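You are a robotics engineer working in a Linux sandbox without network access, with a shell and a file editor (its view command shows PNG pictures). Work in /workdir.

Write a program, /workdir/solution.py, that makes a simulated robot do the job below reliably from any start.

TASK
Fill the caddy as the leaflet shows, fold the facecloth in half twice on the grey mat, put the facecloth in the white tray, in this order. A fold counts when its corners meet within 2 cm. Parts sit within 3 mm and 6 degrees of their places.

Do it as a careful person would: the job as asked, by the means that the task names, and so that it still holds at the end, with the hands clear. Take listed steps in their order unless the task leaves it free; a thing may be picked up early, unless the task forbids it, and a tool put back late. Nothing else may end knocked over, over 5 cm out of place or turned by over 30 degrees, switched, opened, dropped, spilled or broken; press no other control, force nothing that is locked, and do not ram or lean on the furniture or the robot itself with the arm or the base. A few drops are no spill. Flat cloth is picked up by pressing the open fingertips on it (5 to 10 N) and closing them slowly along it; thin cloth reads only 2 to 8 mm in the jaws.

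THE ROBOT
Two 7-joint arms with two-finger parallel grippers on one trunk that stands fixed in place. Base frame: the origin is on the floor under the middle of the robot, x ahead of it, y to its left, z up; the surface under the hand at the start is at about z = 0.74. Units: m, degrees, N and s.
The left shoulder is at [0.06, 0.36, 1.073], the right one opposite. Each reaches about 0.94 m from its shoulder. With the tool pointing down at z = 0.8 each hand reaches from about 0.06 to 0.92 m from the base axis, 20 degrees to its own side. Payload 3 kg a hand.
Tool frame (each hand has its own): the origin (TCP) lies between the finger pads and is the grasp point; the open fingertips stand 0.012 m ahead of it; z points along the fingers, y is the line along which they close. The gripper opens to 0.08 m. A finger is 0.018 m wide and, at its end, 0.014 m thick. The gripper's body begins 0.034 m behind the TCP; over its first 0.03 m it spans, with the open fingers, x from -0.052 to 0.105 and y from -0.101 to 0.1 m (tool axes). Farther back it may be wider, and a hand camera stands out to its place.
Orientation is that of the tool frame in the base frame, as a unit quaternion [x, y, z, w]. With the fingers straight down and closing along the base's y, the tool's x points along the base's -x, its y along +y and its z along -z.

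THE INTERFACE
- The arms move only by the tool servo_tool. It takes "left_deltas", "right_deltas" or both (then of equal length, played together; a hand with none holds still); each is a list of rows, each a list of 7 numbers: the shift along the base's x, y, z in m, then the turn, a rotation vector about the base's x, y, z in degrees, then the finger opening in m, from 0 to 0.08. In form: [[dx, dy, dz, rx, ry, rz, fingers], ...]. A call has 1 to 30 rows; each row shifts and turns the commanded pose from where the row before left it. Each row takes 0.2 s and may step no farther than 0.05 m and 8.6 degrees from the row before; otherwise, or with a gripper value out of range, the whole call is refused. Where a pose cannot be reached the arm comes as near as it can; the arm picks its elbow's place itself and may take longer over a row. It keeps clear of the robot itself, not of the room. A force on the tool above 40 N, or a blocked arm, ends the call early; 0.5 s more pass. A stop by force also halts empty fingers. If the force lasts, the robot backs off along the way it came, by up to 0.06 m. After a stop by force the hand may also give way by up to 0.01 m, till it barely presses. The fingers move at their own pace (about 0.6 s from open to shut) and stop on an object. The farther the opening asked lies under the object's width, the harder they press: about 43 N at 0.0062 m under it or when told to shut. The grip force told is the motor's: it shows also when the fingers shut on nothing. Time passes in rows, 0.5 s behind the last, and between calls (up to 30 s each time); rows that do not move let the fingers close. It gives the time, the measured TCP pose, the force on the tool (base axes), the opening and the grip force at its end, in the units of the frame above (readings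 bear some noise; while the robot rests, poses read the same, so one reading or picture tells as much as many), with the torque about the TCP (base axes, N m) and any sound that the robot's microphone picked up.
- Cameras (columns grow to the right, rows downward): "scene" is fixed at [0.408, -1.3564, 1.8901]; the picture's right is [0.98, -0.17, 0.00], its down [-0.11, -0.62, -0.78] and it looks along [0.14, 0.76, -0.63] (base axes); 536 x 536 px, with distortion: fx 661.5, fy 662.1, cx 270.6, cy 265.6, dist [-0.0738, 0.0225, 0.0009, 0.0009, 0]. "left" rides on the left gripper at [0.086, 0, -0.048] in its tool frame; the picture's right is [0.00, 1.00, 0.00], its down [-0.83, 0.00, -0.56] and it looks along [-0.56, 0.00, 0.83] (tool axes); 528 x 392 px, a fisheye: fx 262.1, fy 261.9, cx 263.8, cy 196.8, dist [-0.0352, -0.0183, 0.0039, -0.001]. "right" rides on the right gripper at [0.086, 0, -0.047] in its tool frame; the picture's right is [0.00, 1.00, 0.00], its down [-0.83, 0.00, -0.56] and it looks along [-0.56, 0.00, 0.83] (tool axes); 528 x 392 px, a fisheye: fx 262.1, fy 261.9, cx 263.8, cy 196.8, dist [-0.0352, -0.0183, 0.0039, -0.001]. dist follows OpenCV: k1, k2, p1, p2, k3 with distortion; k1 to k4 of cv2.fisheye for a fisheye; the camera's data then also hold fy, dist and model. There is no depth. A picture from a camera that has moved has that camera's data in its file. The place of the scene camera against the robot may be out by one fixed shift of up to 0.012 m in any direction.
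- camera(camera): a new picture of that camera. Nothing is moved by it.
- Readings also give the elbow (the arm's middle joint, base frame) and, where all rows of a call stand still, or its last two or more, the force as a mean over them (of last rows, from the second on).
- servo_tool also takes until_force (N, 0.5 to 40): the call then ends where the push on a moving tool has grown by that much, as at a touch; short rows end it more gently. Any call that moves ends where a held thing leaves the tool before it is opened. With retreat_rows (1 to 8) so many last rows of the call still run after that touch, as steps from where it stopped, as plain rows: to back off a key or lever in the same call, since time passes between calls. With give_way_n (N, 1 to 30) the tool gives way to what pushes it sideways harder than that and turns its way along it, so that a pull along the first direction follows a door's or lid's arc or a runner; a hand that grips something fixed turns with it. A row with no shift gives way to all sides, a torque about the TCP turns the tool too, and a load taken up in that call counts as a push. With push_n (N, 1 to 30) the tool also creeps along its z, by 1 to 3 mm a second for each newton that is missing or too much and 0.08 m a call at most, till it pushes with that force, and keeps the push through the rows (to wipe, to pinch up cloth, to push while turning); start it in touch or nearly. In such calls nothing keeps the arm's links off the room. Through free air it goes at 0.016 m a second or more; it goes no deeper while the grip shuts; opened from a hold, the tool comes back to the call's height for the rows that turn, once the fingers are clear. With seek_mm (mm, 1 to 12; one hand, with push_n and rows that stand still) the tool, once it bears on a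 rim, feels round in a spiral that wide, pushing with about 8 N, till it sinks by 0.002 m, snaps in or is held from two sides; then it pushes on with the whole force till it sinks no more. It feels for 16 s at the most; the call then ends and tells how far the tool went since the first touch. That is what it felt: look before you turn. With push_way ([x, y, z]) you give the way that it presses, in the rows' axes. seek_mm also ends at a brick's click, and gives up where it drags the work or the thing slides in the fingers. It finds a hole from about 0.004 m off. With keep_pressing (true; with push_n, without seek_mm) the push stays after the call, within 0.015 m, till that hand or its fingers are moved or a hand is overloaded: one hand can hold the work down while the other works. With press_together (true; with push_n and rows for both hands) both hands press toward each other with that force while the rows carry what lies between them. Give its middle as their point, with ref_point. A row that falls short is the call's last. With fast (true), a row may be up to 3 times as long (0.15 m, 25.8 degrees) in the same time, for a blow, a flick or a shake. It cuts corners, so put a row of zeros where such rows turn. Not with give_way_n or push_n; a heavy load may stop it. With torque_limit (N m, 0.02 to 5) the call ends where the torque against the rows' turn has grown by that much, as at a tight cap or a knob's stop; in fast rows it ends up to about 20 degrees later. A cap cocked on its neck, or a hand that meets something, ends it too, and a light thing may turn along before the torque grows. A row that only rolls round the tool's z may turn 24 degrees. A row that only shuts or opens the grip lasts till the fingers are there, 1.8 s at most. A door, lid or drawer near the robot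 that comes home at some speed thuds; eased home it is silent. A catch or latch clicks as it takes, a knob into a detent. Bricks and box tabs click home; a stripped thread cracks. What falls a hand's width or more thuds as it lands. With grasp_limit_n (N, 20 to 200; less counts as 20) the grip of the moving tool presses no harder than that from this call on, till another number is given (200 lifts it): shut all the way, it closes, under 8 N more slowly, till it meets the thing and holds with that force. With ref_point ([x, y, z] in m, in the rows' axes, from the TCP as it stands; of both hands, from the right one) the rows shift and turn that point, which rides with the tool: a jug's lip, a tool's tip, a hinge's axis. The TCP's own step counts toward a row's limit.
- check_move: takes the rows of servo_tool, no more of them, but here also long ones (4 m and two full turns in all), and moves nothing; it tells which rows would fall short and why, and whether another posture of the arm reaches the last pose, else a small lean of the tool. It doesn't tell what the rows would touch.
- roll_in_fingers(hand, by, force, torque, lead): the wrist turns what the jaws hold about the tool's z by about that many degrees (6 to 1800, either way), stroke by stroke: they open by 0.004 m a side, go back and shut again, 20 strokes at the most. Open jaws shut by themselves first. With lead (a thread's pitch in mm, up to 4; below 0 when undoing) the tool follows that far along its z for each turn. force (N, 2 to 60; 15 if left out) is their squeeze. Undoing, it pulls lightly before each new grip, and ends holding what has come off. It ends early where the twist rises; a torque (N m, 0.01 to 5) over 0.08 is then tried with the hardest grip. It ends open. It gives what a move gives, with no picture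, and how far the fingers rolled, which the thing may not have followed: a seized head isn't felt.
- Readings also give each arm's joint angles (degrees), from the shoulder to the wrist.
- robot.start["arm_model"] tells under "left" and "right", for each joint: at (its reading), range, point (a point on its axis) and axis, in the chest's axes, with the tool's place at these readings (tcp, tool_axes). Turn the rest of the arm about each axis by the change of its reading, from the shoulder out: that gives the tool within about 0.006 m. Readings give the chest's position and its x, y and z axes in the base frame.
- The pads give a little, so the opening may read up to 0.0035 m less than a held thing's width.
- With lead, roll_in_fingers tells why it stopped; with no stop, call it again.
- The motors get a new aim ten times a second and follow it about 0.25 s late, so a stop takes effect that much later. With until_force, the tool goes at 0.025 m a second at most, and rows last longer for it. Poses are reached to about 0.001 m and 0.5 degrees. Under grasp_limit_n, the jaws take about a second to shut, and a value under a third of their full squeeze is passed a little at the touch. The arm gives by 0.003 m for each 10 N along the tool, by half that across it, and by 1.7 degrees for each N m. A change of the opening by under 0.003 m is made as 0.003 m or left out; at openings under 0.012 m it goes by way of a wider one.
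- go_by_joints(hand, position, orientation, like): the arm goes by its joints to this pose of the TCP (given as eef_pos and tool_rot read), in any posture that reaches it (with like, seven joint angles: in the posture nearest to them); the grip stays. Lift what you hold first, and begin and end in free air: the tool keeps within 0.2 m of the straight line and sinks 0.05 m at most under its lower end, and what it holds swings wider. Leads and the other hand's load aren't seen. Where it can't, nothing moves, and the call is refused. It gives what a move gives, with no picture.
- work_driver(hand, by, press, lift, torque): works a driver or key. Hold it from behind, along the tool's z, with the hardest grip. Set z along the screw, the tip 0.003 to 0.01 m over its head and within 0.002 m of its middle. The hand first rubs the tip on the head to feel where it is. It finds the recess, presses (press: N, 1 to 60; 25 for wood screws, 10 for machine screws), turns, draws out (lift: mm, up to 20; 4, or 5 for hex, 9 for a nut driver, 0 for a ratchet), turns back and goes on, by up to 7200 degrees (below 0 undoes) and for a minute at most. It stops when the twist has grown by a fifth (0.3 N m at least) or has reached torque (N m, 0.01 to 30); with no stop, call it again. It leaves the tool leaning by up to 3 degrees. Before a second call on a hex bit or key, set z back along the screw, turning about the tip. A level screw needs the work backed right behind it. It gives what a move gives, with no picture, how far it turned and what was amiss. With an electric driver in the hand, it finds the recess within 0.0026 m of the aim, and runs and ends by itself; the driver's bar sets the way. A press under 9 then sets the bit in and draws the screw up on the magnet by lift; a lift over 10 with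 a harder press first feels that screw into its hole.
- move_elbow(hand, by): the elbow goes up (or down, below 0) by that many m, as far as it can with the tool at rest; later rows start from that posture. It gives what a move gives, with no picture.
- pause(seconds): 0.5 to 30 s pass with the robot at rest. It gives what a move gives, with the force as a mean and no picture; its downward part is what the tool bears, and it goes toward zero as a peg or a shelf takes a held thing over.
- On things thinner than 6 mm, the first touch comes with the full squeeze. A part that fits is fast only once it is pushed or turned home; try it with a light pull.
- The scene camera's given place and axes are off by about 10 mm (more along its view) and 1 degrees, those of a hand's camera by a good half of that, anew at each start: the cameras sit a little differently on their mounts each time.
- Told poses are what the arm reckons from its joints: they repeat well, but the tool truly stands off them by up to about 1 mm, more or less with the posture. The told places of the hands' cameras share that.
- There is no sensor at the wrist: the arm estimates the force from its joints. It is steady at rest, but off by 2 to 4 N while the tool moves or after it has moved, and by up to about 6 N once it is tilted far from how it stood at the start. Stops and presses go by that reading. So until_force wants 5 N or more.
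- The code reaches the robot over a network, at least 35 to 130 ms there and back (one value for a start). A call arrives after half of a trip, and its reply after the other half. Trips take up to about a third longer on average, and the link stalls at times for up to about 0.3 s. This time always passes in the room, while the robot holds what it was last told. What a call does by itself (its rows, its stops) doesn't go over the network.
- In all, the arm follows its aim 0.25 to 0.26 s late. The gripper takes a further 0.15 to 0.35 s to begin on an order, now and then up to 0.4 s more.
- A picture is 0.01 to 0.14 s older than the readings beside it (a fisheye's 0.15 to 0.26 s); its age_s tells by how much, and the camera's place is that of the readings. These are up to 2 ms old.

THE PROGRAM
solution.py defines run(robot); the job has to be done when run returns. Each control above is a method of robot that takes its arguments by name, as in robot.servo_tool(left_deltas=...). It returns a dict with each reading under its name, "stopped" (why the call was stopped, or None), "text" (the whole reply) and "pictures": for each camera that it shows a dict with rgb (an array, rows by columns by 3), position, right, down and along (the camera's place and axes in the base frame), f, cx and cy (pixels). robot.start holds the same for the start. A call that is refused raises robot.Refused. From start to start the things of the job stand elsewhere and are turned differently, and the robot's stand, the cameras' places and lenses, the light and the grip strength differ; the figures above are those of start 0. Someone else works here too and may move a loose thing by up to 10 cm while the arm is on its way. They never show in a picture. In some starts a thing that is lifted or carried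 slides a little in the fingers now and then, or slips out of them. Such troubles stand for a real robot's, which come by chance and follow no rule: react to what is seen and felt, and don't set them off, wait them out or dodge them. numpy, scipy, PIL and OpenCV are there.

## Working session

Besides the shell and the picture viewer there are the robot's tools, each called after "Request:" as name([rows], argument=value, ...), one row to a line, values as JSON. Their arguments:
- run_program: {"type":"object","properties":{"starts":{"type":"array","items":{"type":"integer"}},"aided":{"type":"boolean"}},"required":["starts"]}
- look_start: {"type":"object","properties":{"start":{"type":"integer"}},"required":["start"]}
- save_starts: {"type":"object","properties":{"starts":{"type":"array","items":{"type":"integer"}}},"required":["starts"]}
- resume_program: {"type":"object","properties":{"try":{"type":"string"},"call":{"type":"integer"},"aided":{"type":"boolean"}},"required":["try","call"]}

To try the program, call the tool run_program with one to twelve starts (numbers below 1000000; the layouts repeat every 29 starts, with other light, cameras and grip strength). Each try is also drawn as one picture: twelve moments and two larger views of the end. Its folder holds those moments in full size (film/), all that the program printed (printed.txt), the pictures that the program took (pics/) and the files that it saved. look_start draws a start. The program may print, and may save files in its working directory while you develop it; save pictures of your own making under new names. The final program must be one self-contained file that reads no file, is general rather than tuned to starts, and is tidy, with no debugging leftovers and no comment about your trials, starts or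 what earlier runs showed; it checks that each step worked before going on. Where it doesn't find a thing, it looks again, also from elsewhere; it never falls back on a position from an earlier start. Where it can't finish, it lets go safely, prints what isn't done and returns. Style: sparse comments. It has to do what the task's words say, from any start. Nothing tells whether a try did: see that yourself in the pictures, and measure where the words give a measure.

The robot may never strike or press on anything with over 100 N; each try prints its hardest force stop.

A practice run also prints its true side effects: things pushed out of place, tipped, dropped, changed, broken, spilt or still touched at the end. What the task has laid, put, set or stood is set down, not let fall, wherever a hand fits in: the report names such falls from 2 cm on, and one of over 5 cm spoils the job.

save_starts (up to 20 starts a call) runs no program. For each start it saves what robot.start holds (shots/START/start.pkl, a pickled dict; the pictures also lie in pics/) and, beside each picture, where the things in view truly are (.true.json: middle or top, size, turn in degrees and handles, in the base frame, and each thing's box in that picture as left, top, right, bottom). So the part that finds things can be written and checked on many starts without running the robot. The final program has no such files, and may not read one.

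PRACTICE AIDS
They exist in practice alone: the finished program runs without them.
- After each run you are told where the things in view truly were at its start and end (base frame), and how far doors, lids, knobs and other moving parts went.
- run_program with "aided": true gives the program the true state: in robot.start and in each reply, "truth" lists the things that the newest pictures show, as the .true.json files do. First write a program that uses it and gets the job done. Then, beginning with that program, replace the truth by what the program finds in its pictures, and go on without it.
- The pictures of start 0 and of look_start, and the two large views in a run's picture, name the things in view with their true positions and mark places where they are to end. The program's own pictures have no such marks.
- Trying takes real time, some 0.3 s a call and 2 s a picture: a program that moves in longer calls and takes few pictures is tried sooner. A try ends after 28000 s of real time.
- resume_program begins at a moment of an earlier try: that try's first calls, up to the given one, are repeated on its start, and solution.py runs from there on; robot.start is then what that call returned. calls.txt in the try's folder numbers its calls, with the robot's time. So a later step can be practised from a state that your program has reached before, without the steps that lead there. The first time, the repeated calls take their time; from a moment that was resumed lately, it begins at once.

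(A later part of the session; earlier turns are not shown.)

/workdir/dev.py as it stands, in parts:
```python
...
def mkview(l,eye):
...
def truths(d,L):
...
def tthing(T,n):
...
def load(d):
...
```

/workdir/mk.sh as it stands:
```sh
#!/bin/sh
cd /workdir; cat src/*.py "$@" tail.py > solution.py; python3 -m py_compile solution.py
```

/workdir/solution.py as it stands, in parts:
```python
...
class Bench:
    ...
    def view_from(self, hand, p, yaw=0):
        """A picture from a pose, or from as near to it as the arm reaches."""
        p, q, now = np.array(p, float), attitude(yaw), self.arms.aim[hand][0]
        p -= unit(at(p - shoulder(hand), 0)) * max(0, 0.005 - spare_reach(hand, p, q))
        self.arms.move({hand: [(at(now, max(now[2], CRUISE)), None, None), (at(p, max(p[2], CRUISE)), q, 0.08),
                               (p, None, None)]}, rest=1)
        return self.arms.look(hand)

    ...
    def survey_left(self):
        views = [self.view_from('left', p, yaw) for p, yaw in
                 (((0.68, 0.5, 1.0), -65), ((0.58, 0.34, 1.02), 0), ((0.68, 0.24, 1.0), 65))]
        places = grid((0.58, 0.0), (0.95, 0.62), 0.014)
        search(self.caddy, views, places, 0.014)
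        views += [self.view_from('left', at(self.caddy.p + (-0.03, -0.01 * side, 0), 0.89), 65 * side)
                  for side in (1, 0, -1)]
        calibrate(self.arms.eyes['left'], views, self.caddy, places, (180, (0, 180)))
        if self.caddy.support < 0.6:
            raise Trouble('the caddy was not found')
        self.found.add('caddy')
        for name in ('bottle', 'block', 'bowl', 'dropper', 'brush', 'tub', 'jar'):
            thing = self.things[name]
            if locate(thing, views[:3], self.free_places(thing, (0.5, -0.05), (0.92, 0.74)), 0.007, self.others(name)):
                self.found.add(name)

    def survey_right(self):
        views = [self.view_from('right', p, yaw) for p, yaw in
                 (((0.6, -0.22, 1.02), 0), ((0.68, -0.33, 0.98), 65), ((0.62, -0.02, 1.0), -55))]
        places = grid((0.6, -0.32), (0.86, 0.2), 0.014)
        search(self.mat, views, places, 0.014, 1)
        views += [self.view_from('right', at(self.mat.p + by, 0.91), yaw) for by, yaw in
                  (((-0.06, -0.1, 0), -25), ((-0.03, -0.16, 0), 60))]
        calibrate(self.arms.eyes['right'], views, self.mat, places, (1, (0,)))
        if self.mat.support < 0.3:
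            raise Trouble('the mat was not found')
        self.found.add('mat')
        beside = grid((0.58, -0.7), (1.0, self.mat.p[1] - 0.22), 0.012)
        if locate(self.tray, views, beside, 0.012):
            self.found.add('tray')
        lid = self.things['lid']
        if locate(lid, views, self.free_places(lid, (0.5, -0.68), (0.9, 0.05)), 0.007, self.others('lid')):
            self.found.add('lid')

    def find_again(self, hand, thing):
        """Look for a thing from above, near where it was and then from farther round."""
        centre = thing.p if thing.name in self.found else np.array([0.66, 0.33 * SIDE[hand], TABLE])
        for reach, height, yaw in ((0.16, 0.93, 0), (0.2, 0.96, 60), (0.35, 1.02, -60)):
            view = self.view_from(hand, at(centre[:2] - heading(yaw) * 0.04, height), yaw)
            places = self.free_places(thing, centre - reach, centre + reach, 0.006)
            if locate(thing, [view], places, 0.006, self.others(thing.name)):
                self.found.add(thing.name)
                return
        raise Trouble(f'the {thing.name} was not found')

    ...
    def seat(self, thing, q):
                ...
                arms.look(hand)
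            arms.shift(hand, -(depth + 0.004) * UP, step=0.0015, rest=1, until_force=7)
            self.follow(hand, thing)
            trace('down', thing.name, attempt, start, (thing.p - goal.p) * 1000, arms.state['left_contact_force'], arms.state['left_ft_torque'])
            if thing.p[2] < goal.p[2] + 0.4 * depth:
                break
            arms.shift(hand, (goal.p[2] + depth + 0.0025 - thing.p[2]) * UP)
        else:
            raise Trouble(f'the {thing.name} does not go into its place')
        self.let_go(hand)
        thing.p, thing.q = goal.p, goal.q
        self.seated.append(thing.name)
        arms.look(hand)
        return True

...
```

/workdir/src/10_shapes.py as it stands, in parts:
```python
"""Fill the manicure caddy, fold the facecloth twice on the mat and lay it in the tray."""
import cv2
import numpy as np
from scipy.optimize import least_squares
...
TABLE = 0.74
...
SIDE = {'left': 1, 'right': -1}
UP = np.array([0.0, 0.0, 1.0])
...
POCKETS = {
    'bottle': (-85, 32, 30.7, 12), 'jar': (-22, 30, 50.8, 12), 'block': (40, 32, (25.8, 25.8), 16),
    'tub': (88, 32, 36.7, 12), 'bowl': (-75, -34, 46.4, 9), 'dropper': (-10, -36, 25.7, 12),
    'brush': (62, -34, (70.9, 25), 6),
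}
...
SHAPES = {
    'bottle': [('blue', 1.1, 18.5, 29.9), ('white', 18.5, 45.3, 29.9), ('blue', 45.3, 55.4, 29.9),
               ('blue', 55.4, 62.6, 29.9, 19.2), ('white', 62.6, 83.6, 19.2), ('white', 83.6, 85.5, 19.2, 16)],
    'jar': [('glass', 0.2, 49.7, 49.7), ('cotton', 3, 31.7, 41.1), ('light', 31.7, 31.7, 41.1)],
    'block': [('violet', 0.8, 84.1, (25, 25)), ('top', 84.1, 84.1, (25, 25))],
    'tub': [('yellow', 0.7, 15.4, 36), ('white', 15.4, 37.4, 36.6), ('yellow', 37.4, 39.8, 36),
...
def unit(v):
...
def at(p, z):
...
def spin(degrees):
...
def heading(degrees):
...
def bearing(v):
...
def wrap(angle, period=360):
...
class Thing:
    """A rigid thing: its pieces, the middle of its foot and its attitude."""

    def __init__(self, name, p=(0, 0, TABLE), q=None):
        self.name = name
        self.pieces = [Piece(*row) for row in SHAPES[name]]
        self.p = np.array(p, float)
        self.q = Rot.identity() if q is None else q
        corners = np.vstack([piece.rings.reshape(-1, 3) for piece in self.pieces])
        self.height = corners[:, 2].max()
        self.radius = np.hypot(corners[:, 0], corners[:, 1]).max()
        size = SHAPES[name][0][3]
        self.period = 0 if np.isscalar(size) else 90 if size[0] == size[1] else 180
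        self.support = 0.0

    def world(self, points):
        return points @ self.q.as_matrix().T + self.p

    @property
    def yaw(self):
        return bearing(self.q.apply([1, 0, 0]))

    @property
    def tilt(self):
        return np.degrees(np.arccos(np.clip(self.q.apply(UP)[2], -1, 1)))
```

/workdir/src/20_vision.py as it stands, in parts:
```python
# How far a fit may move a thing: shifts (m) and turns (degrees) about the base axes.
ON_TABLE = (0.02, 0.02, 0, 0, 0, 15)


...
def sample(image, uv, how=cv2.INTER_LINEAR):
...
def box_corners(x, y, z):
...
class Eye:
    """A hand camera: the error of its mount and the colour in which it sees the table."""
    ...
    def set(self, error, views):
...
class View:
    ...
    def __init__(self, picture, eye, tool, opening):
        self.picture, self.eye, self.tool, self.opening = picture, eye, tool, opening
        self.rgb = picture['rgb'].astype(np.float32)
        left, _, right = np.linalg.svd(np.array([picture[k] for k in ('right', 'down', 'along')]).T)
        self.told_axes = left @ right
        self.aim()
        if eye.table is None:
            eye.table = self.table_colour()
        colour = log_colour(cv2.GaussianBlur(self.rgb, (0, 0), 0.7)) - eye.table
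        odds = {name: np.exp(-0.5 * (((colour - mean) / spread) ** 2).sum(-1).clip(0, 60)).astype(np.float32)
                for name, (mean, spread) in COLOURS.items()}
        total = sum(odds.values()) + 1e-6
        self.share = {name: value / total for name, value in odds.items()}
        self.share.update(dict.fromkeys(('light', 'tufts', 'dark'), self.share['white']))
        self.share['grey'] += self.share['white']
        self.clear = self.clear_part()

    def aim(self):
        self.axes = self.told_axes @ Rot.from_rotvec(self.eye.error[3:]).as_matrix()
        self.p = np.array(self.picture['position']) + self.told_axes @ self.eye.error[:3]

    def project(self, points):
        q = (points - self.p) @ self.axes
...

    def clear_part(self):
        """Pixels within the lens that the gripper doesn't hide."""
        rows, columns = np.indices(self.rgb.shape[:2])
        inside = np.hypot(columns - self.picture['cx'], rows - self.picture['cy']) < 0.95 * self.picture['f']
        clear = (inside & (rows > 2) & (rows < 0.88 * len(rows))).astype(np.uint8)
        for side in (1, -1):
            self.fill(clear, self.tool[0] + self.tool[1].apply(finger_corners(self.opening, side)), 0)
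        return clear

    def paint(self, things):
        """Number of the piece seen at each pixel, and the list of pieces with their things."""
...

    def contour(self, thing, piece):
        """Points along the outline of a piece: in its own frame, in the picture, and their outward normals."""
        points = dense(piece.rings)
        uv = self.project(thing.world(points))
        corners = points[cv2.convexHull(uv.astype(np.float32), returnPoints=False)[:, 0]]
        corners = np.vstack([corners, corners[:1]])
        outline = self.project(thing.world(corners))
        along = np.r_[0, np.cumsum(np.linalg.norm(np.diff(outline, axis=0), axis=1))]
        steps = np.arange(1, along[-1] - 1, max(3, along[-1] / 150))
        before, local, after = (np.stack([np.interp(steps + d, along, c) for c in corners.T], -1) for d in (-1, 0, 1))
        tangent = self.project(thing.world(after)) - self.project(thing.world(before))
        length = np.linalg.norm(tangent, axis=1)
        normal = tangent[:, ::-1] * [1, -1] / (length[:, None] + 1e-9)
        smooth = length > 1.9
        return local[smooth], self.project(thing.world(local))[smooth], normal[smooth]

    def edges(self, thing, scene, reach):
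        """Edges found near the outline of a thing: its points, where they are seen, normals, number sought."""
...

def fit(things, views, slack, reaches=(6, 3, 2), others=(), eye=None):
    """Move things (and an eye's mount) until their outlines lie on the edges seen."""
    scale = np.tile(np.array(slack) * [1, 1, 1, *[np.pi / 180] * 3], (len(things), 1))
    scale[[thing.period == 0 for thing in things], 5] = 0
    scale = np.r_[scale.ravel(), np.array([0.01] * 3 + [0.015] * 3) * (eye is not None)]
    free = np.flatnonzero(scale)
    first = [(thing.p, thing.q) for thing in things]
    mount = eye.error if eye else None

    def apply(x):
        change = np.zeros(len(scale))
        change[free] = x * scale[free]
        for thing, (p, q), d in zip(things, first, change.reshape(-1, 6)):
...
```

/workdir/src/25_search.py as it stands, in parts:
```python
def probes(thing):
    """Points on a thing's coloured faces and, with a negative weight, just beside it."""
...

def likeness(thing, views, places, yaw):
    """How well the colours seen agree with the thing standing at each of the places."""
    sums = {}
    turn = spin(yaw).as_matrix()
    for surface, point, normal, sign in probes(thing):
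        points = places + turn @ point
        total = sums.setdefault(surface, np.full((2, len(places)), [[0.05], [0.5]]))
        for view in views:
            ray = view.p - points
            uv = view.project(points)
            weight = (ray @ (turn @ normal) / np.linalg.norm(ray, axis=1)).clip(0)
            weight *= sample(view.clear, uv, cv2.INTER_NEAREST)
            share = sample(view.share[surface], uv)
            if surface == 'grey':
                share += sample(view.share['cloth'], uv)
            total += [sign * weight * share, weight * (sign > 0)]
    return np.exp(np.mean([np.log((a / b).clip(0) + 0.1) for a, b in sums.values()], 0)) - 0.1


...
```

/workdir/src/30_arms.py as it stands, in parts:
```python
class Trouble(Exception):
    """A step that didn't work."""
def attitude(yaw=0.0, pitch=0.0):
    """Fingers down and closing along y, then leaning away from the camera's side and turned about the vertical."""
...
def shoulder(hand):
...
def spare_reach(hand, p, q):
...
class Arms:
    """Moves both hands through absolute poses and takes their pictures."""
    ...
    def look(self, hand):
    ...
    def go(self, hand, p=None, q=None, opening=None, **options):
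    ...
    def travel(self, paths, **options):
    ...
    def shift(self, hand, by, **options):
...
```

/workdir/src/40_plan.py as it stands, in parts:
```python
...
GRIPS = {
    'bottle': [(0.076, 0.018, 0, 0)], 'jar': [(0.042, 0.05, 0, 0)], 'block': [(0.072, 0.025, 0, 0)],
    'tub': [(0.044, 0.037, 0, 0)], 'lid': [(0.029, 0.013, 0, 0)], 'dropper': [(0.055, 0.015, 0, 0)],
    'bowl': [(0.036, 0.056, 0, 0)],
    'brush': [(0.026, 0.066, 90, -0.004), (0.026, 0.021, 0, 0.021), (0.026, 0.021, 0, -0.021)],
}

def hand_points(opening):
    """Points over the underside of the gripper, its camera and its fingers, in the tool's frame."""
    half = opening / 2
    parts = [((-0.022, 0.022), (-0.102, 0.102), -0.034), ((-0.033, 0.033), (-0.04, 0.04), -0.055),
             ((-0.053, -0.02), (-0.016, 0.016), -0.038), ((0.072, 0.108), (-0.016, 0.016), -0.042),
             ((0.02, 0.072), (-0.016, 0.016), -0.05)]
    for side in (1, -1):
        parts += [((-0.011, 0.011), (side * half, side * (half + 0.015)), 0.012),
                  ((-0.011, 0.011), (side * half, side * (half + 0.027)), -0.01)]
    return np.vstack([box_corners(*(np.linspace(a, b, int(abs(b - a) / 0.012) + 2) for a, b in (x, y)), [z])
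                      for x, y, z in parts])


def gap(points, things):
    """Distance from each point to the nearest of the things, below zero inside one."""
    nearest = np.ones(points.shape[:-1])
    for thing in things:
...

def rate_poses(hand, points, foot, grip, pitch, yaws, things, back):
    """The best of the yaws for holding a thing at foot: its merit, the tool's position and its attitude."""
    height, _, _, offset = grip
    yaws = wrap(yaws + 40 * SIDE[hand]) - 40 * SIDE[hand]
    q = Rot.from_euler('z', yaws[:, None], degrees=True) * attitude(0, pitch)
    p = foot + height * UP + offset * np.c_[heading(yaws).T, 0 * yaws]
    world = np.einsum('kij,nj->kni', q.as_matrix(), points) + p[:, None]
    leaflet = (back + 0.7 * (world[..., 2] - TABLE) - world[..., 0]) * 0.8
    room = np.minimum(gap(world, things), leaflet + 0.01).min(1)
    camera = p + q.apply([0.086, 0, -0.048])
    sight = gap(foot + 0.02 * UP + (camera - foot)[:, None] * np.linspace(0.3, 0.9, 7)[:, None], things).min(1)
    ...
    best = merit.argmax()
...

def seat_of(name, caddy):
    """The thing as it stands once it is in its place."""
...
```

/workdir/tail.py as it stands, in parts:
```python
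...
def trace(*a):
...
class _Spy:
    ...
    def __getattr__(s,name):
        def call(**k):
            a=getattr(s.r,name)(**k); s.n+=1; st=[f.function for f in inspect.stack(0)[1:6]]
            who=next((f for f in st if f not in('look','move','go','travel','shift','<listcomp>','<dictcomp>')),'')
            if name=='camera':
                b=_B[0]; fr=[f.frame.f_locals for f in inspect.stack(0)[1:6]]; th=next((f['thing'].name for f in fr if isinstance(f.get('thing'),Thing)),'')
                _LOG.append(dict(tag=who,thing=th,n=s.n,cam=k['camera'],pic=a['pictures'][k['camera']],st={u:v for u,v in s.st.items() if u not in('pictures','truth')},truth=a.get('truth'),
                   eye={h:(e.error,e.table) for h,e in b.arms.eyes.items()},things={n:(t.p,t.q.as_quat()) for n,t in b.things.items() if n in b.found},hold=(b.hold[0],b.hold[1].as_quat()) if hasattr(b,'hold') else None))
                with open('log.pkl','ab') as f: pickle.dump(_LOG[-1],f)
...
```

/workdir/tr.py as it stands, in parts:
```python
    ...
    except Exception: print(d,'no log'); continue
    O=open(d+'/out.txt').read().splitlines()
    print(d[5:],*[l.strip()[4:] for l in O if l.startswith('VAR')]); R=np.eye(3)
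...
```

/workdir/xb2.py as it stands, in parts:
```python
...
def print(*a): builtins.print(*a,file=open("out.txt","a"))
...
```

```bash
cd /workdir && python3 - <<'EOF'
s=open('src/20_vision.py').read()
s=s.replace("ON_TABLE = (0.02, 0.02, 0, 0, 0, 15)","ON_TABLE = (0.02, 0.02, 0, 0, 0, 15)\nFREE = (0.01, 0.01, 0.01, 15, 15, 15)")
s=s.replace("scale[[thing.period == 0 for thing in things], 5] = 0\n","")
a=s.index("def fit(")
s=s[:a]+'''def support(thing, views, others=()):
    """The share of a thing's visible outline that lies on edges."""
    hits = sought = 0
    for view in views:
        local, uv, normal, count = view.edges(thing, view.paint([thing, *others]), 2)
        hits += (abs(((view.project(thing.world(local)) - uv) * normal).sum(1)) < 1).sum()
        sought += count
    return hits / max(sought, 25)


def fit(thing, views, slack, reaches=(6, 3, 2), others=(), eye=None):
    """Move a thing (and an eye's mount) until its outline lies on the edges seen."""
    scale = np.r_[slack[:3], np.radians(slack[3:]), np.repeat([0.01, 0.015], 3) * (eye is not None)]
    free = np.flatnonzero(scale)
    middle, q, mount = thing.middle, thing.q, eye.error if eye else None

    def apply(x):
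        change = np.zeros(12)
        change[free] = x * scale[free]
        thing.place(middle + change[:3], Rot.from_rotvec(change[3:6]) * q)
        if eye:
            eye.set(mount + change[6:], views)

    def residuals(x):
        apply(x)
        return np.concatenate([((view.project(thing.world(local)) - uv) * normal).sum(1)
                               for view, (local, uv, normal, _) in zip(views, matches)] + [x])

    def slopes(x):
        here = residuals(x)
        return np.stack([(residuals(x + d) - here) / 1e-4 for d in np.eye(len(x)) * 1e-4], 1)

    x = np.zeros(len(free))
    for reach in reaches:
        matches = [view.edges(thing, view.paint([thing, *others]), reach) for view in views]
        x = least_squares(residuals, x, slopes, loss='cauchy', f_scale=reach / 4, xtol=1e-3, ftol=1e-4, max_nfev=15).x
        apply(x)
    thing.support = support(thing, views, others)
    return thing.support
'''
open('src/20_vision.py','w').write(s)
s=open('src/10_shapes.py').read()
s=s.replace('''    @property
    def yaw(self):''','''    def copy(self):
        return Thing(self.name, self.p, self.q)

    def place(self, middle, q):
        self.p, self.q = middle - q.apply(UP) * self.height / 2, q

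    def take_pose(self, other):
        self.p, self.q, self.support = other.p, other.q, other.support

    @property
    def middle(self):
        return self.p + self.q.apply(UP) * self.height / 2

    @property
    def yaw(self):''')
open('src/10_shapes.py','w').write(s)
s=open('src/25_search.py').read()
a=s.index("def likeness(")
s=s[:a]+'''def likeness(thing, views, places, q):
    """How well the colours seen agree with the thing being at each of the places, in one attitude or one each."""
    sums = {}
    turn = q.as_matrix()
    for surface, point, normal, sign in probes(thing):
        points = places + turn @ point
        total = sums.setdefault(surface, np.full((2, len(places)), [[0.05], [0.5]]))
        for view in views:
            ray = view.p - points
            uv = view.project(points)
            weight = ((ray * (turn @ normal)).sum(1) / np.linalg.norm(ray, axis=1)).clip(0)
            weight *= sample(view.clear, uv, cv2.INTER_NEAREST)
            share = sample(view.share[surface], uv)
            if surface == 'grey':
                share += sample(view.share['cloth'], uv)
            total += [sign * weight * share, weight * (sign > 0)]
    return np.exp(np.mean([np.log((a / b).clip(0) + 0.1) for a, b in sums.values()], 0)) - 0.1


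def grid(low, high, step, z=TABLE):
    x, y = np.meshgrid(np.arange(low[0], high[0], step), np.arange(low[1], high[1], step))
    return np.c_[x.ravel(), y.ravel(), np.full(x.size, z)]


def search(thing, views, places, step, yaws=None):
    """Stand the thing at the best of the places and yaws; gives its likeness there."""
    yaws = np.arange(0, thing.period or 1, 22.5) if yaws is None else np.array(yaws)
    for _ in range(2):
        scores = np.array([likeness(thing, views, places, spin(yaw)) for yaw in yaws])
        k, i = np.unravel_index(scores.argmax(), scores.shape)
        thing.p, thing.q = places[i], spin(yaws[k])
        places = grid(thing.p - 1.5 * step, thing.p + 1.6 * step, step / 3, thing.p[2])
        yaws = yaws[k] + (np.arange(-20, 21, 5) if len(yaws) > 1 else np.zeros(1))
    return scores.max()


def standing(thing, views, places, step, others=(), yaws=None):
    """The best fit of a thing that stands upright at one of the places."""
    fits = [thing.copy()]
    for _ in range(4):
        guess = thing.copy()
        if not len(places) or search(guess, views, places, step, yaws) < 0.25:
            break
        for turn in (0, 22, 45, -22) if thing.name == 'block' else (0,):
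            fits.append(Thing(thing.name, guess.p, spin(turn) * guess.q))
            fit(fits[-1], views, ON_TABLE, (8, 5, 3, 2), others)
        if max(result.support for result in fits) > 0.7:
            break
        places = places[np.linalg.norm(places - guess.p, axis=1) > 0.025]
    return max(fits, key=lambda result: result.support)


def fallen(thing, views, centre, reach, others=(), guesses=()):
    """The best fit of a thing in any attitude near a point."""
    random, count = np.random.default_rng(0), 30000
    middles = at(centre, TABLE + 0.04) + random.uniform(-1, 1, (count, 3)) * [reach, reach, 0.032]
    turns = Rot.from_quat(random.normal(size=(count, 4)))
    for spread in (1, 0.6, 0.35, 0.2, 0.1, 0):
        places = middles - turns.apply(UP) * thing.height / 2
        scores = likeness(thing, views, places, turns) * (gap(middles, others) > 0)
        best = np.argsort(-scores)[:100]
        pick = np.repeat(best, 30)
        middles = middles[pick] + random.normal(size=(len(pick), 3)) * 0.012 * spread
        found = [Thing(thing.name, places[i], turns[i]) for i in best[::12] if scores[i] > 0.25]
        turns = Rot.from_rotvec(random.normal(size=(len(pick), 3)) * 0.45 * spread) * turns[pick]
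    fits = [*found, *guesses]
    for guess in fits:
        for reaches in ((10, 6, 4), (5, 3, 3, 2)):
            fit(guess, views, FREE, reaches, others)
    return max([thing.copy(), *fits], key=lambda result: result.support)


def calibrate(eye, views, target, places, yaws, turns):
    """Find the target, and from its outline in several views the error of the camera's mount."""
    guesses = []
    for along in (0, -0.014, 0.014):
        eye.set([0, 0, along, 0, 0, 0], views)
        guesses.append((search(target, views[:3], places, 0.014, yaws), eye.error, target.copy()))
    _, error, guess = max(guesses, key=lambda result: result[0])
    fits = []
    for turn in turns:
        eye.set(error, views)
        turned = Thing(target.name, guess.p, spin(turn) * guess.q)
        fits.append((fit(turned, views, ON_TABLE, (18, 12, 7, 4, 2, 2), eye=eye), eye.error, turned))
    _, error, best = max(fits, key=lambda result: result[0])
    target.take_pose(best)
    eye.set(error, views)
'''
open('src/25_search.py','w').write(s)
s=open('src/20_vision.py').read()
s=s.replace("        self.clear = self.clear_part()\n\n    def aim","\n    def aim").replace("self.told_axes @ self.eye.error[:3]\n","self.told_axes @ self.eye.error[:3]\n        self.known_clear = None\n")
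s=s.replace('''    def clear_part(self):
        """Pixels within the lens that the gripper doesn't hide."""
''','''    @property
    def clear(self):
        if self.known_clear is None:
            self.known_clear = self.clear_part()
        return self.known_clear

    def clear_part(self):
        """Pixels within the lens that the gripper doesn't hide."""
''')
open('src/20_vision.py','w').write(s)

s=open('src/40_plan.py').read()
a=s.index("def hand_points"); b=s.index("def gap")
s=s[:a]+'''def hand_points(opening):
    """Points over the gripper, its camera, its fingers and the wrist, in the tool's frame."""
    half = opening / 2
    parts = [((-0.022, 0.022), (-0.102, 0.102), -0.034), ((-0.033, 0.033), (-0.04, 0.04), -0.055),
             ((-0.053, -0.02), (-0.016, 0.016), -0.038), ((0.072, 0.108), (-0.016, 0.016), -0.042),
             ((0.02, 0.072), (-0.016, 0.016), -0.05)]
    for side in (1, -1):
        parts += [((-0.011, 0.011), (side * half, side * (half + 0.015)), 0.012),
                  ((-0.011, 0.011), (side * half, side * (half + 0.027)), -0.01)]
    faces = [box_corners(*(np.linspace(a, b, int(abs(b - a) / 0.012) + 2) for a, b in (x, y)), [z]) for x, y, z in parts]
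    wrist = [np.c_[heading(np.arange(0, 360, 30)).T * radius, np.full(12, z)]
             for radius, z in ((0.055, -0.09), (0.06, -0.13), (0.09, -0.17), (0.09, -0.22))]
    return np.vstack(faces + wrist)


'''+s[b:]
a=s.index("def rate_poses"); b=s.index("def seat_of")
s=s[:a]+'''class Pose(NamedTuple):
    merit: float
    p: np.ndarray
    q: Rot
    room: float


def best_pose(hand, thing, grip, pitch, play, things, back):
    """The best way round for the hand to hold a thing where it is, with so much play between the fingers."""
    height, width, turn, offset = grip
    yaws = turn + np.arange(0, 360, thing.period or 7.5)
    q = thing.q * Rot.from_euler('z', yaws[:, None], degrees=True) * attitude(0, pitch)
    p = thing.world(height * UP + offset * np.c_[heading(yaws).T, 0 * yaws])
    p[:, 2] = np.maximum(p[:, 2], TABLE + 0.0185)
    world = np.einsum('kij,nj->kni', q.as_matrix(), hand_points(min(width + play, 0.08))) + p[:, None]
    leaflet = (back + 0.7 * (world[..., 2] - TABLE) - world[..., 0]) * 0.8 + 0.01
    room = np.minimum(gap(world, things), np.minimum(leaflet, world[..., 2] - TABLE + 0.002)).min(1)
    camera, seen = p + q.apply([0.086, 0, -0.048]), thing.p + 0.02 * UP
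    sight = gap(seen + (camera - seen)[:, None] * np.linspace(0.3, 0.9, 7)[:, None], things).min(1)
    closing = q.apply([0, 1, 0]).T
    yaws = wrap(bearing(closing) - 90 + 40 * SIDE[hand]) - 40 * SIDE[hand]
    wrist = SIDE[hand] * (yaws - bearing(thing.p - shoulder(hand)))
    spare = spare_reach(hand, p, q)
    merit = np.minimum(room, 0.008) * 3 + np.minimum(room, 0.02) + 0.2 * sight.clip(-0.01, 0.01) - 4e-5 * abs(wrist)
    merit += 20 * np.minimum(spare - 0.002, 0) + np.minimum(spare - 0.01, 0) - (wrist > 110) - (wrist < -195)
    merit -= 0.5 * closing[2] ** 2 + (q.apply(UP)[:, 2] > -0.3)
    best = merit.argmax()
    return Pose(merit[best], p[best], q[best], room[best])


def plan_transfer(hand, thing, goals, things, back):
    """Choose the grip and the hand's poses for taking a thing and standing it at one of the goals."""
    pitches = (0, 5, -5, 10, -10, 15, -15, 20) if thing.tilt < 3 else range(-70, 71, 10)
    plans = []
    for grip in GRIPS[thing.name]:
        for pitch in pitches:
            take = best_pose(hand, thing, grip, pitch, 0.024, things, back)
            for goal in goals if take.merit > -0.5 or not plans else ():
                put = best_pose(hand, goal, grip, pitch, 0.012, things, back)
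                plans.append((take.merit + put.merit - 4e-4 * abs(pitch) - 0.2 * abs(grip[3]), grip, take, put, goal))
    return max(plans, key=lambda plan: plan[0])[1:]


'''+s[b:]
open('src/40_plan.py','w').write(s)
s=open('src/10_shapes.py').read()
s=s.replace('import cv2\n','from typing import NamedTuple\n\nimport cv2\n')
open('src/10_shapes.py','w').write(s)
EOF
cat > src/45_bench.py <<'EOF'


CRUISE = 0.885
PLY = 0.005


class Bench:
    """What stands on the table, and how it is found."""

    def __init__(self, arms):
        self.arms = arms
        self.things = {name: Thing(name) for name in SHAPES}
        self.caddy, self.mat, self.tray = (self.things[name] for name in ('caddy', 'mat', 'tray'))
        self.found, self.seated = set(), []

    def others(self, *names):
        return [self.things[name] for name in self.things if name in self.found - {'mat', *names}]

    def back_edge(self):
        """How far ahead the table is known to be free of the leaflet."""
        return max(self.caddy.world(self.caddy.pieces[0].rings[0])[:, 0].max(), self.mat.p[0] + 0.17) + 0.015

    def park(self, hand):
        p = self.arms.aim[hand][0]
        self.arms.move({hand: [(at(p, max(p[2], 0.93)), None, None),
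                               ((0.5, 0.42 * SIDE[hand], 1.0), attitude(), 0.08)]})

    def view_from(self, hand, p, yaw=0, opening=0.08):
        """A picture from a pose, or from as near to it as the arm reaches."""
        p, q, now = np.array(p, float), attitude(yaw), self.arms.aim[hand][0]
        p[0] = min(p[0], self.back_edge() - 0.04) if 'caddy' in self.found else p[0]
        p -= unit(at(p - shoulder(hand), 0)) * max(0, 0.005 - spare_reach(hand, p, q))
        self.arms.move({hand: [(at(now, max(now[2], CRUISE)), None, None), (at(p, max(p[2], CRUISE)), q, opening),
                               (p, None, None)]}, rest=1)
        return self.arms.look(hand)

    def views_round(self, hand, centre, height, opening=0.08):
        return [self.view_from(hand, at(centre[:2] - heading(yaw) * 0.3 * (height - 0.8), height), yaw, opening)
                for yaw in (60, 0, -60)]

    def locate(self, thing, views, centre, reach, least=0.55):
        """Look for a thing that stands near a point; gives whether it was found."""
        others, step = self.others(thing.name), 0.006 if thing.radius < 0.1 else 0.012
        places = grid(np.subtract(centre[:2], reach), np.add(centre[:2], reach), step)
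        places[:, 2] = TABLE + PLY * (thing.radius < 0.1) * self.over_cloth(places)
        places = places[(gap(places + 0.004 * UP, others) > 0.006) & (places[:, 0] > self.mat.p[0] - 0.21)]
        result = standing(thing, views, places, step, others)
        if result.support > least:
            thing.take_pose(result)
            self.found.add(thing.name)
        return result.support > least

    def over_cloth(self, places):
        return (abs(places - self.mat.p)[..., :2] < 0.135).all(-1)

    def survey_right(self):
        views = [self.view_from('right', p, yaw) for p, yaw in
                 (((0.6, -0.22, 1.02), 0), ((0.68, -0.33, 0.98), 65), ((0.62, -0.02, 1.0), -55))]
        places = grid((0.6, -0.32), (0.86, 0.2), 0.014)
        search(self.mat, views, places, 0.014, [0])
        views += [self.view_from('right', at(self.mat.p + by, 0.91), yaw) for by, yaw in
                  (((-0.06, -0.1, 0), -25), ((-0.03, -0.16, 0), 60))]
        calibrate(self.arms.eyes['right'], views, self.mat, places, [0], [0])
        if self.mat.support < 0.3:
            raise Trouble('the mat was not found')
        self.found.add('mat')
        self.locate(self.tray, views, self.mat.p + (0.08, -0.4, 0), 0.18)
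        self.locate(self.things['lid'], views, (0.7, -0.33), (0.22, 0.38))

    def survey_left(self):
        views = [self.view_from('left', p, yaw) for p, yaw in
                 (((0.68, 0.5, 1.0), -65), ((0.58, 0.34, 1.02), 0), ((0.68, 0.24, 1.0), 65))]
        places = grid((0.58, 0.0), (0.95, 0.62), 0.014)
        search(self.caddy, views, places, 0.014)
        views += [self.view_from('left', at(self.caddy.p + (-0.03, -0.01 * side, 0), 0.89), 65 * side)
                  for side in (1, 0, -1)]
        calibrate(self.arms.eyes['left'], views, self.caddy, places, None, [0, 180])
        if self.caddy.support < 0.6:
            raise Trouble('the caddy was not found')
        self.found.add('caddy')
        for name in ('bottle', 'block', 'bowl', 'dropper', 'brush', 'tub', 'jar'):
            self.locate(self.things[name], views[:3], (0.7, 0.35), (0.2, 0.4))

    def track_caddy(self, views):
        """Fit the caddy where it was, or else search round there; what is in it goes along."""
        caddy, others = self.caddy.copy(), self.others('caddy')
        if fit(caddy, views, ON_TABLE, (6, 3, 2), others) < 0.5:
            places = grid(self.caddy.p - 0.13, self.caddy.p + 0.13, 0.012)
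            yaws = self.caddy.yaw + np.arange(-45, 46, 15)
            caddy = standing(caddy, views, places, 0.012, self.others('caddy', *self.seated), yaws)
        if caddy.support < 0.5:
            return False
        self.caddy.take_pose(caddy)
        for name in self.seated:
            self.things[name].take_pose(seat_of(name, caddy))
        return True

    def is_there(self, thing, views):
        """Fit a standing thing near where it is thought to be; gives whether it is there."""
        guess = thing.copy()
        fit(guess, views, ON_TABLE, (10, 5, 3, 2), self.others(thing.name))
        trace('there', thing.name, guess.support, (guess.p - thing.p) * 1000)
        if guess.support < 0.5 or likeness(guess, views[:1], guess.p[None], guess.q)[0] < 0.2:
            return False
        thing.take_pose(guess)
        return True

    def neighbours_moved(self, view, target):
        """Find anew the loose things near the target that are plainly no longer where they were."""
        moved = False
        for thing in self.others(target.name, 'caddy', 'tray', *self.seated):
            was = thing.p
            if np.linalg.norm(was - target.p) < 0.2 and thing.tilt < 1 and view.shows(thing, self.others(thing.name)):
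                if likeness(thing, [view], was[None], thing.q)[0] < 0.1 and self.locate(thing, [view], was, 0.12, 0.7):
                    trace('neighbour', thing.name, (thing.p - was) * 1000)
                    moved |= np.linalg.norm(thing.p - was) > 0.008
        return moved

    def find(self, hand, thing):
        """Look from several sides for a thing, however it stands or lies, first near where it last was."""
        self.found.discard(thing.name)
        known = thing.p[0] > 0.3
        centre = thing.middle if known else np.array([0.66, 0.33 * SIDE[hand], TABLE])
        for reach, height in ((0.13, 0.9), (0.3, 1.0)) if known else ((0.35, 1.0),):
            views = self.views_round(hand, centre, height)
            if hand == 'left':
                self.track_caddy(views)
            if self.locate(thing, views, centre, reach, 0.7):
                return
            upright = thing.copy()
            if self.locate(upright, views, centre, reach):
                self.found.discard(thing.name)
            seat = seat_of(thing.name, self.caddy)
            guesses = [Thing(thing.name, seat.p + rise * UP, seat.q) for rise in (0, 0.006, 0.012)]
            anyhow = fallen(thing, views, centre, reach, self.others(thing.name), guesses)
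            thing.take_pose(anyhow if anyhow.support > upright.support + 0.08 else upright)
            trace('find', thing.name, upright.support, anyhow.support, anyhow.middle * 1000, anyhow.tilt)
            if thing.support > 0.5:
                if thing.name == 'block' and thing.tilt > 90:
                    thing.place(thing.middle, thing.q * Rot.from_euler('x', np.pi))
                self.found.add(thing.name)
                return
        thing.place(centre, Rot.identity())
        raise Trouble(f'the {thing.name} was not found')
EOF
cat > src/50_caddy.py <<'EOF'


ORDER = ('bottle', 'jar', 'tub', 'block', 'lid', 'brush', 'dropper', 'bowl')
SLID = (0.004, 0.004, 0.008, 6, 6, 3)
# Where round the aim a part is tried, should it meet the rim of its pocket.
PROBES = [radius * heading(150 * k) for radius, count in ((0, 1), (0.0008, 6), (0.0016, 12)) for k in range(0, 12, 12 // count)]


class Grasp:
    """A thing in the fingers of a hand."""

    def __init__(self, bench, hand, thing, grip):
        self.bench, self.arms, self.hand, self.thing, self.width = bench, bench.arms, hand, thing, grip[1]
        self.arms.go(hand, opening=0, rest=4, grasp_limit_n=20 if thing.name == 'block' else 40)
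        self.arms.go(hand, rest=3)
        self.opening = self.arms.opening(hand)
        self.note()

    def note(self):
        p, q = self.arms.pose(self.hand)
        self.offset, self.turn = q.inv().apply(self.thing.p - p), q.inv() * self.thing.q

    def follow(self):
        p, q = self.arms.pose(self.hand)
        self.thing.p, self.thing.q = p + q.apply(self.offset), q * self.turn

    def holds(self):
        opening = self.arms.opening(self.hand)
        return max(self.width - 0.012, self.opening - 0.004, 0.006) < opening < self.width + 0.005

    def move(self, waypoints, **options):
        """Move the hand; raises if the thing is lost. Gives why the move ended early, or None."""
        why = self.arms.move({self.hand: waypoints}, **options)
        self.follow()
        if not self.holds():
            raise Trouble(f'the {self.thing.name} slipped out')
        return why

    def check(self, view):
        """See whether the thing has slid in the fingers, and note where to."""
        others, guess = self.bench.others(self.thing.name), self.thing.copy()
        before = support(guess, [view], others)
        fit(guess, [view], SLID, (16, 8, 4, 2), others)
        trace('check', self.thing.name, before, guess.support, (guess.p - self.thing.p) * 1000, guess.tilt)
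        if guess.support > max(before + 0.2, 0.5):
            self.thing.take_pose(guess)
            self.note()

    def carry(self, foot, q):
        """Lift the thing over all else and bring its foot to a point, with the hand at an attitude."""
        p, now = foot - q.apply(self.offset), self.arms.aim[self.hand][0]
        cruise = max(0.85 + p[2] - foot[2], CRUISE)
        why = self.move([(at(now, cruise), None, None), (at(p, cruise), q, None)], step=0.03)
        why = why or self.move([(p, None, None)], step=0.02, rest=2)
        if why:
            raise Trouble(why)

    def line_up(self, foot, yaw):
        """Bring the thing's foot to a point exactly."""
        thing = self.thing
        for _ in range(3):
            turn = wrap(yaw - thing.yaw, thing.period) if thing.period else 0
            if np.linalg.norm((foot - thing.p) * [1, 1, 0.3]) < 0.00025 and abs(turn) < 0.3:
                break
            p, (p_aim, q_aim) = self.arms.pose(self.hand)[0], self.arms.aim[self.hand]
            self.move([(foot + spin(turn).apply(p - thing.p) + p_aim - p, spin(turn) * q_aim, None)], step=0.005, rest=1)

    def lower(self, by, step=0.0015):
        """Go down till the thing bears on something; gives whether it does."""
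        return bool(self.move([(self.arms.aim[self.hand][0] - by * UP, None, None)], step=step, rest=1, until_force=7))

    def let_go(self):
        self.arms.go(self.hand, opening=self.width + 0.009, rest=4)
        self.arms.shift(self.hand, 0.055 * UP, step=0.014, rest=1)

    def set_down(self, goal, q):
        self.carry(goal.p + 0.02 * UP, q)
        self.check(self.arms.look(self.hand))
        self.lower(self.thing.p[2] - goal.p[2] + 0.008, step=0.002)
        self.let_go()
        self.thing.p, self.thing.q = at(self.thing.p, goal.p[2]), spin(self.thing.yaw)


class Filler:
    """Puts the parts into the caddy."""

    def __init__(self, bench):
        self.bench, self.arms, self.grasp = bench, bench.arms, None

    def approach(self, hand, pose, grip, height):
        now = self.arms.aim[hand][0]
        self.arms.travel({hand: [(at(now, max(now[2], CRUISE)), None, None),
                                 (at(pose.p, CRUISE), pose.q, grip[1] + 0.024)]})
        self.arms.travel({hand: [(at(pose.p, height), None, None)]}, step=0.02, rest=2)

    def close(self, hand, thing, grip):
        self.grasp = Grasp(self.bench, hand, thing, grip)
        if not self.grasp.holds():
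            raise Trouble(f'the {thing.name} was missed')

    def take(self, hand, thing, goal):
        """Grip a standing thing; gives the hand's attitude for standing it at the goal."""
        arms, bench = self.arms, self.bench
        grip, pose, put, _ = plan_transfer(hand, thing, [goal], bench.others(thing.name), bench.back_edge())
        trace('plan', thing.name, grip, pose.room, put.room)
        planned, offset = thing.copy(), pose.p - thing.p
        hover = thing.p[2] + thing.height + 0.028
        self.approach(hand, pose, grip, hover)
        views = [arms.look(hand)]
        if not bench.is_there(thing, views) or np.linalg.norm(thing.p - planned.p) > 0.012:
            raise Trouble(f'the {thing.name} has moved')
        if bench.neighbours_moved(views[0], thing):
            return self.take(hand, thing, goal)
        turn = spin(wrap(thing.yaw - planned.yaw, thing.period) if thing.period else 0)
        offset, planned = turn.apply(offset), thing.copy()
        arms.travel({hand: [(at(thing.p + offset, hover), turn * pose.q, None)]})
        arms.travel({hand: [(thing.p + offset, None, None)]}, step=0.005, rest=1, until_force=9)
        if not bench.is_there(thing, [arms.look(hand)]) or np.linalg.norm(thing.p - planned.p) > 0.005:
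            raise Trouble(f'the {thing.name} has moved')
        arms.shift(hand, thing.p + offset - arms.pose(hand)[0], rest=1)
        self.close(hand, thing, grip)
        bench.is_there(thing, [arms.look(hand)])
        self.grasp.note()
        trace('held', thing.name, self.grasp.offset * 1000)
        return put.q

    def free_spots(self, hand, thing):
        """The roomiest places on the table for standing a thing."""
        bench = self.bench
        places = grid((bench.mat.p[0] - 0.13, -0.55), (0.8, 0.62), 0.04)
        places[:, 2] += PLY * bench.over_cloth(places)
        room = gap(places + 0.01 * UP, bench.others(thing.name)).clip(None, 0.14)
        on_hem = ~bench.over_cloth(places) & (abs(places - bench.mat.p)[:, :2] < 0.22).all(1)
        merit = room - 0.1 * np.linalg.norm(places - thing.p, axis=1) - on_hem - (places[:, 1] * SIDE[hand] < -0.05)
        merit -= 0.06 * bench.over_cloth(places)
        return [Thing(thing.name, p, spin(yaw)) for p in places[np.argsort(-merit)[:8:2]]
                for yaw in ((0, 45) if thing.period else (0,))]

    def stand_up(self, hand, thing):
        """Pick up a thing that leans, lies or rests on another, and stand it on the table."""
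        bench = self.bench
        grip, pose, put, goal = plan_transfer(hand, thing, self.free_spots(hand, thing), bench.others(thing.name),
                                              bench.back_edge())
        trace('stand_up', thing.name, thing.middle * 1000, thing.tilt, grip, pose.room, put.room, pose.merit, put.merit, goal.p * 1000, pose.q.apply(UP), put.q.apply(UP))
        if min(pose.room, put.room) < -0.003:
            raise Trouble(f'there is no room to take the {thing.name}')
        self.approach(hand, pose, grip, pose.p[2] + 0.04)
        self.arms.go(hand, pose.p, step=0.004, rest=1, until_force=7)
        self.close(hand, thing, grip)
        self.grasp.set_down(goal, put.q)
        bench.found.discard(thing.name)

    def seat(self, thing, q):
        """Bring the held thing into its place in the caddy and let go."""
        bench, grasp = self.bench, self.grasp
        depth = (7 if thing.name == 'lid' else POCKETS[thing.name][3]) / 1000
        goal = seat_of(thing.name, bench.caddy)
        grasp.carry(goal.p + (depth + 0.018) * UP, q)
        for attempt, offset in enumerate(PROBES):
            if attempt in (0, 1, 7):
                view = self.arms.look('left')
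                grasp.check(view)
                if not bench.track_caddy([view]) or thing.tilt > 4:
                    raise Trouble(f'the {thing.name} is not lined up with its place')
                aimed, goal = goal, seat_of(thing.name, bench.caddy)
                trace('over', thing.name, (thing.p - goal.p) * 1000, bench.caddy.support, (goal.p - aimed.p) * 1000)
                if np.linalg.norm(goal.p - aimed.p) > 0.008:
                    raise Trouble('the caddy has moved')
            grasp.line_up(goal.p + (*offset, depth + 0.003), goal.yaw)
            start = (thing.p - goal.p) * 1000
            grasp.lower(depth + 0.005)
            trace('down', thing.name, attempt, start, (thing.p - goal.p) * 1000, wrap(thing.yaw - goal.yaw, 90))
            if thing.p[2] < goal.p[2] + 0.4 * depth:
                grasp.let_go()
                return
            grasp.lower(thing.p[2] - goal.p[2] - depth - 0.003, step=0.005)
        raise Trouble(f'the {thing.name} does not go into its place')

    def recover(self, hand, thing):
        """After trouble: stand a held thing on the table, get clear, and take nothing about it for granted."""
        grasp, bench = self.grasp, self.bench
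        if grasp and grasp.holds():
            try:
                grasp.move([(at(self.arms.aim[hand][0], 0.93), None, None)], step=0.02)
                bench.track_caddy([self.arms.look(hand)])
                upright = Rot.from_rotvec(np.cross(thing.q.apply(UP), UP)) * self.arms.aim[hand][1]
                grasp.set_down(self.free_spots(hand, thing)[0], upright)
            except Trouble:
                grasp.holds() and grasp.lower(0.2, step=0.004)
        if self.arms.asked[hand] == 0:
            self.arms.go(hand, opening=grasp.width + 0.009, rest=4)
        bench.found.discard(thing.name)

    def is_seated(self, thing):
        seat = seat_of(thing.name, self.bench.caddy)
        off = thing.middle - seat.middle
        return thing.name in self.bench.found and np.hypot(*off[:2]) < 0.002 and off[2] < 0.0022 and thing.tilt < 4

    def see_seated(self, thing, views):
        """Check in pictures that a thing sits in its place."""
        bench = self.bench
        thing.take_pose(seat_of(thing.name, bench.caddy))
        bench.track_caddy(views)
        thing.take_pose(seat_of(thing.name, bench.caddy))
        guess = thing.copy()
        fit(guess, views, (0.0003, 0.0003, 0.0003, 0, 0, 0.3), (3, 2), bench.others(thing.name))
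        trace('seen', thing.name, guess.support, (guess.p - thing.p) * 1000)
        if guess.support < 0.6 or np.linalg.norm(guess.p - thing.p) > 0.002:
            bench.found.discard(thing.name)

    def stands_free(self, thing):
        return thing.tilt < 1 and thing.p[2] < TABLE + PLY + 0.001

    def work(self, hand, thing, done, step):
        """Repeat a step on a thing until it is done, finding the thing and standing it up as needed."""
        for _ in range(14):
            if done(thing):
                return
            self.grasp = None
            try:
                if thing.name not in self.bench.found:
                    self.bench.find(hand, thing)
                elif not self.stands_free(thing):
                    self.stand_up(hand, thing)
                else:
                    step(thing)
            except Trouble as trouble:
                trace('TROUBLE', trouble)
                self.recover(hand, thing)
        raise Trouble(f'the {thing.name} could not be put in its place')

    def put_in(self, thing):
        self.seat(thing, self.take('left', thing, seat_of(thing.name, self.bench.caddy)))
        self.see_seated(thing, [self.arms.look('left')])

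    def pass_on(self, thing):
        """Set a thing down on the cloth, where both hands reach."""
        x, y, _ = self.bench.mat.p
        goal = Thing(thing.name, (x - 0.05, np.clip(0, y - 0.06, y + 0.07), TABLE + PLY))
        q = self.take('right', thing, goal)
        self.grasp.set_down(goal, q)

    def fill(self):
        bench = self.bench
        for name in ORDER:
            thing = bench.things[name]
            if name == 'lid':
                bench.park('left')
                self.work('right', thing, lambda lid: 'lid' in bench.found and bench.over_cloth(lid.p), self.pass_on)
                bench.park('right')
            self.work('left', thing, self.is_seated, self.put_in)
            bench.seated.append(name)
EOF
cat > src/90_run.py <<'EOF'


def run(robot):
    bench = Bench(Arms(robot))
    bench.survey_right()
    bench.park('right')
    bench.survey_left()
    Filler(bench).fill()
    bench.park('left')
EOF
python3 - <<'EOF'
s=open('/workdir/src/20_vision.py').read()
s=s.replace('''    def contour(self''','''    def shows(self, thing, others):
        """Whether most of a thing would be in sight."""
        canvas, pieces = self.paint([thing, *others])
        seen = np.array([owner is thing for owner, _ in pieces])[canvas] & (self.clear > 0)
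        return seen.sum() > max(0.8 * (self.paint([thing])[0] > 0).sum(), 300)

    def contour(self''')
open('/workdir/src/20_vision.py','w').write(s)
s=open('/workdir/tail.py').read()
s=s.replace("hold=(b.hold[0],b.hold[1].as_quat()) if hasattr(b,'hold') else None","hold=None").replace("inspect.stack(0)[1:6]","inspect.stack(0)[1:8]").replace("'shift','<listcomp>'","'shift','view_from','views_round','<listcomp>'")
s=s.replace("next((f['thing'].name for f in fr if isinstance(f.get('thing'),Thing)),'')","next((f['thing'].name for f in fr if isinstance(f.get('thing'),Thing)),'')")
open('/workdir/tail.py','w').write(s)
EOF
./mk.sh; cat > t1.py <<'EOF'
from dev import *
for d in sorted(glob.glob('runs/040*')):
    L=pickle.load(open(d+'/log.pkl','rb')); T=truths(d,L); t0=time.time()
    eye=Eye(); VV=[mkview(l,eye) for l in L if l['cam']=='left']; VV=[VV[i] for i in (5,0,1,2,3,4)]
    b=Bench(None); b.mat.p=tthing(T,'mat').p; it=iter(VV); b.view_from=lambda *a:next(it); b.arms=type('A',(),{'eyes':{'left':eye}}); b.survey_left(); o=d[-2:]
    for n in sorted(b.found):
        t=b.things[n]; tt=tthing(T,n); o+=f" {n[:3]} {np.linalg.norm(t.p-tt.p)*1000:.1f} {t.support:.2f}"+(f" {wrap(t.yaw-tt.yaw,t.period):.0f}" if t.period else '')+'|'
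    print(o,len(b.found),f'{time.time()-t0:.0f}')
EOF
python3 t1.py
```

```text
31 blo 0.9 0.99 -0| bot 1.3 0.96| bow 0.7 0.82| bru 0.8 1.00 -1| cad 0.7 0.99 0| dro 0.7 0.91| jar 1.0 0.79| tub 0.8 0.92| 8 9
32 blo 0.9 0.97 0| bot 0.6 0.92| bow 0.5 0.75| bru 1.4 0.76 0| cad 0.9 0.99 0| dro 0.4 0.94| jar 0.4 0.85| tub 0.4 0.91| 8 8
34 blo 0.3 0.93 0| bot 0.4 0.95| bow 0.4 0.74| bru 1.1 0.94 -0| cad 0.7 0.99 0| dro 0.2 0.88| jar 1.0 0.77| tub 0.4 0.93| 8 9
35 blo 0.2 0.91 0| bot 0.9 0.88| bow 1.9 0.75| bru 0.4 0.98 0| cad 0.8 0.99 0| dro 0.6 0.92| jar 1.2 0.84| tub 0.5 0.98| 8 9
36 blo 0.6 0.98 1| bot 1.1 0.94| bow 1.0 0.78| bru 1.4 0.98 -2| cad 0.8 0.98 1| dro 0.7 0.86| jar 0.9 0.82| tub 1.3 0.96| 8 8
37 blo 1.0 0.98 1| bot 0.5 0.93| bow 0.8 0.76| bru 0.5 0.98 1| cad 0.3 0.98 -0| dro 1.3 0.88| jar 0.9 0.81| tub 0.7 0.84| 8 8
38 blo 0.6 0.97 -0| bot 0.9 0.94| bow 0.8 0.73| bru 0.6 0.89 0| cad 0.4 0.98 -0| dro 0.5 0.90| jar 0.3 0.81| tub 0.3 0.90| 8 8
40 blo 0.9 0.99 0| bot 0.7 0.94| bow 1.1 0.80| bru 0.6 1.00 -0| cad 0.3 0.98 0| dro 0.5 0.95| jar 0.6 0.77| tub 0.3 0.92| 8 8
45 blo 1.0 0.98 -0| bot 1.0 0.97| bow 0.9 0.81| bru 2.7 0.79 -4| cad 0.3 0.99 1| dro 1.1 0.89| jar 1.5 0.78| tub 0.8 0.91| 8 8
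49 blo 0.7 0.95 0| bot 1.3 0.94| bow 1.4 0.81| bru 1.5 0.97 0| cad 1.2 0.97 -0| dro 0.9 0.91| jar 0.7 0.76| tub 0.5 0.87| 8 8
54 blo 0.6 1.00 1| bot 1.0 0.96| bow 0.6 0.76| bru 1.0 1.00 -0| cad 0.8 0.98 1| dro 0.4 0.88| jar 1.5 0.80| tub 1.3 0.93| 8 8
56 blo 0.8 0.99 -0| bot 0.5 0.91| bow 0.7 0.75| bru 1.5 0.98 -0| cad 1.8 0.99 0| dro 1.2 0.96| jar 0.9 0.81| tub 1.4 0.91| 8 8
```

```bash
cd /workdir && python3 - <<'EOF'
s=open('src/50_caddy.py').read()
s=s.replace("self.work('right', thing, lambda lid: 'lid' in bench.found and bench.over_cloth(lid.p), self.pass_on)","self.work('right', thing, self.within_left_reach, self.pass_on)")
s=s.replace("    def fill(self):","""    def within_left_reach(self, thing):
        return thing.name in self.bench.found and spare_reach('left', thing.p + 0.03 * UP, attitude()) > 0

    def fill(self):""")
open('src/50_caddy.py','w').write(s)
EOF
./mk.sh; cat > sm.py <<'EOF'
# summary of caddy runs: sm.py run [v]
from dev import *
import re
for d in sorted(glob.glob(f'runs/{int(sys.argv[1]):03d}_*'),key=lambda d:int(d.split('start')[1])):
    txt=open(d+'/out.txt').read().split('\n'); o=d.split('_')[1]+':'; n={}
    for l in txt:
        w=l.split()
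        if len(w)>2 and w[1]=='down': n[w[2]]=n.get(w[2],0)+1
    print(o,' '.join(f'{k[:4]}{v}' for k,v in n.items()))
    for l in txt:
        w=l.split()
        if len(w)>1 and (w[1] in('TROUBLE','find','stand_up','neighbour','pull') or 'Error' in l or 'Trouble:' in l or (w[1]=='seen' and float(w[3])<0.68) or (w[1]=='check' and float(w[4])>float(w[3])+0.12)): print('   ',re.sub(' +',' ',l)[:170])
EOF
```

```text
(no output)
```

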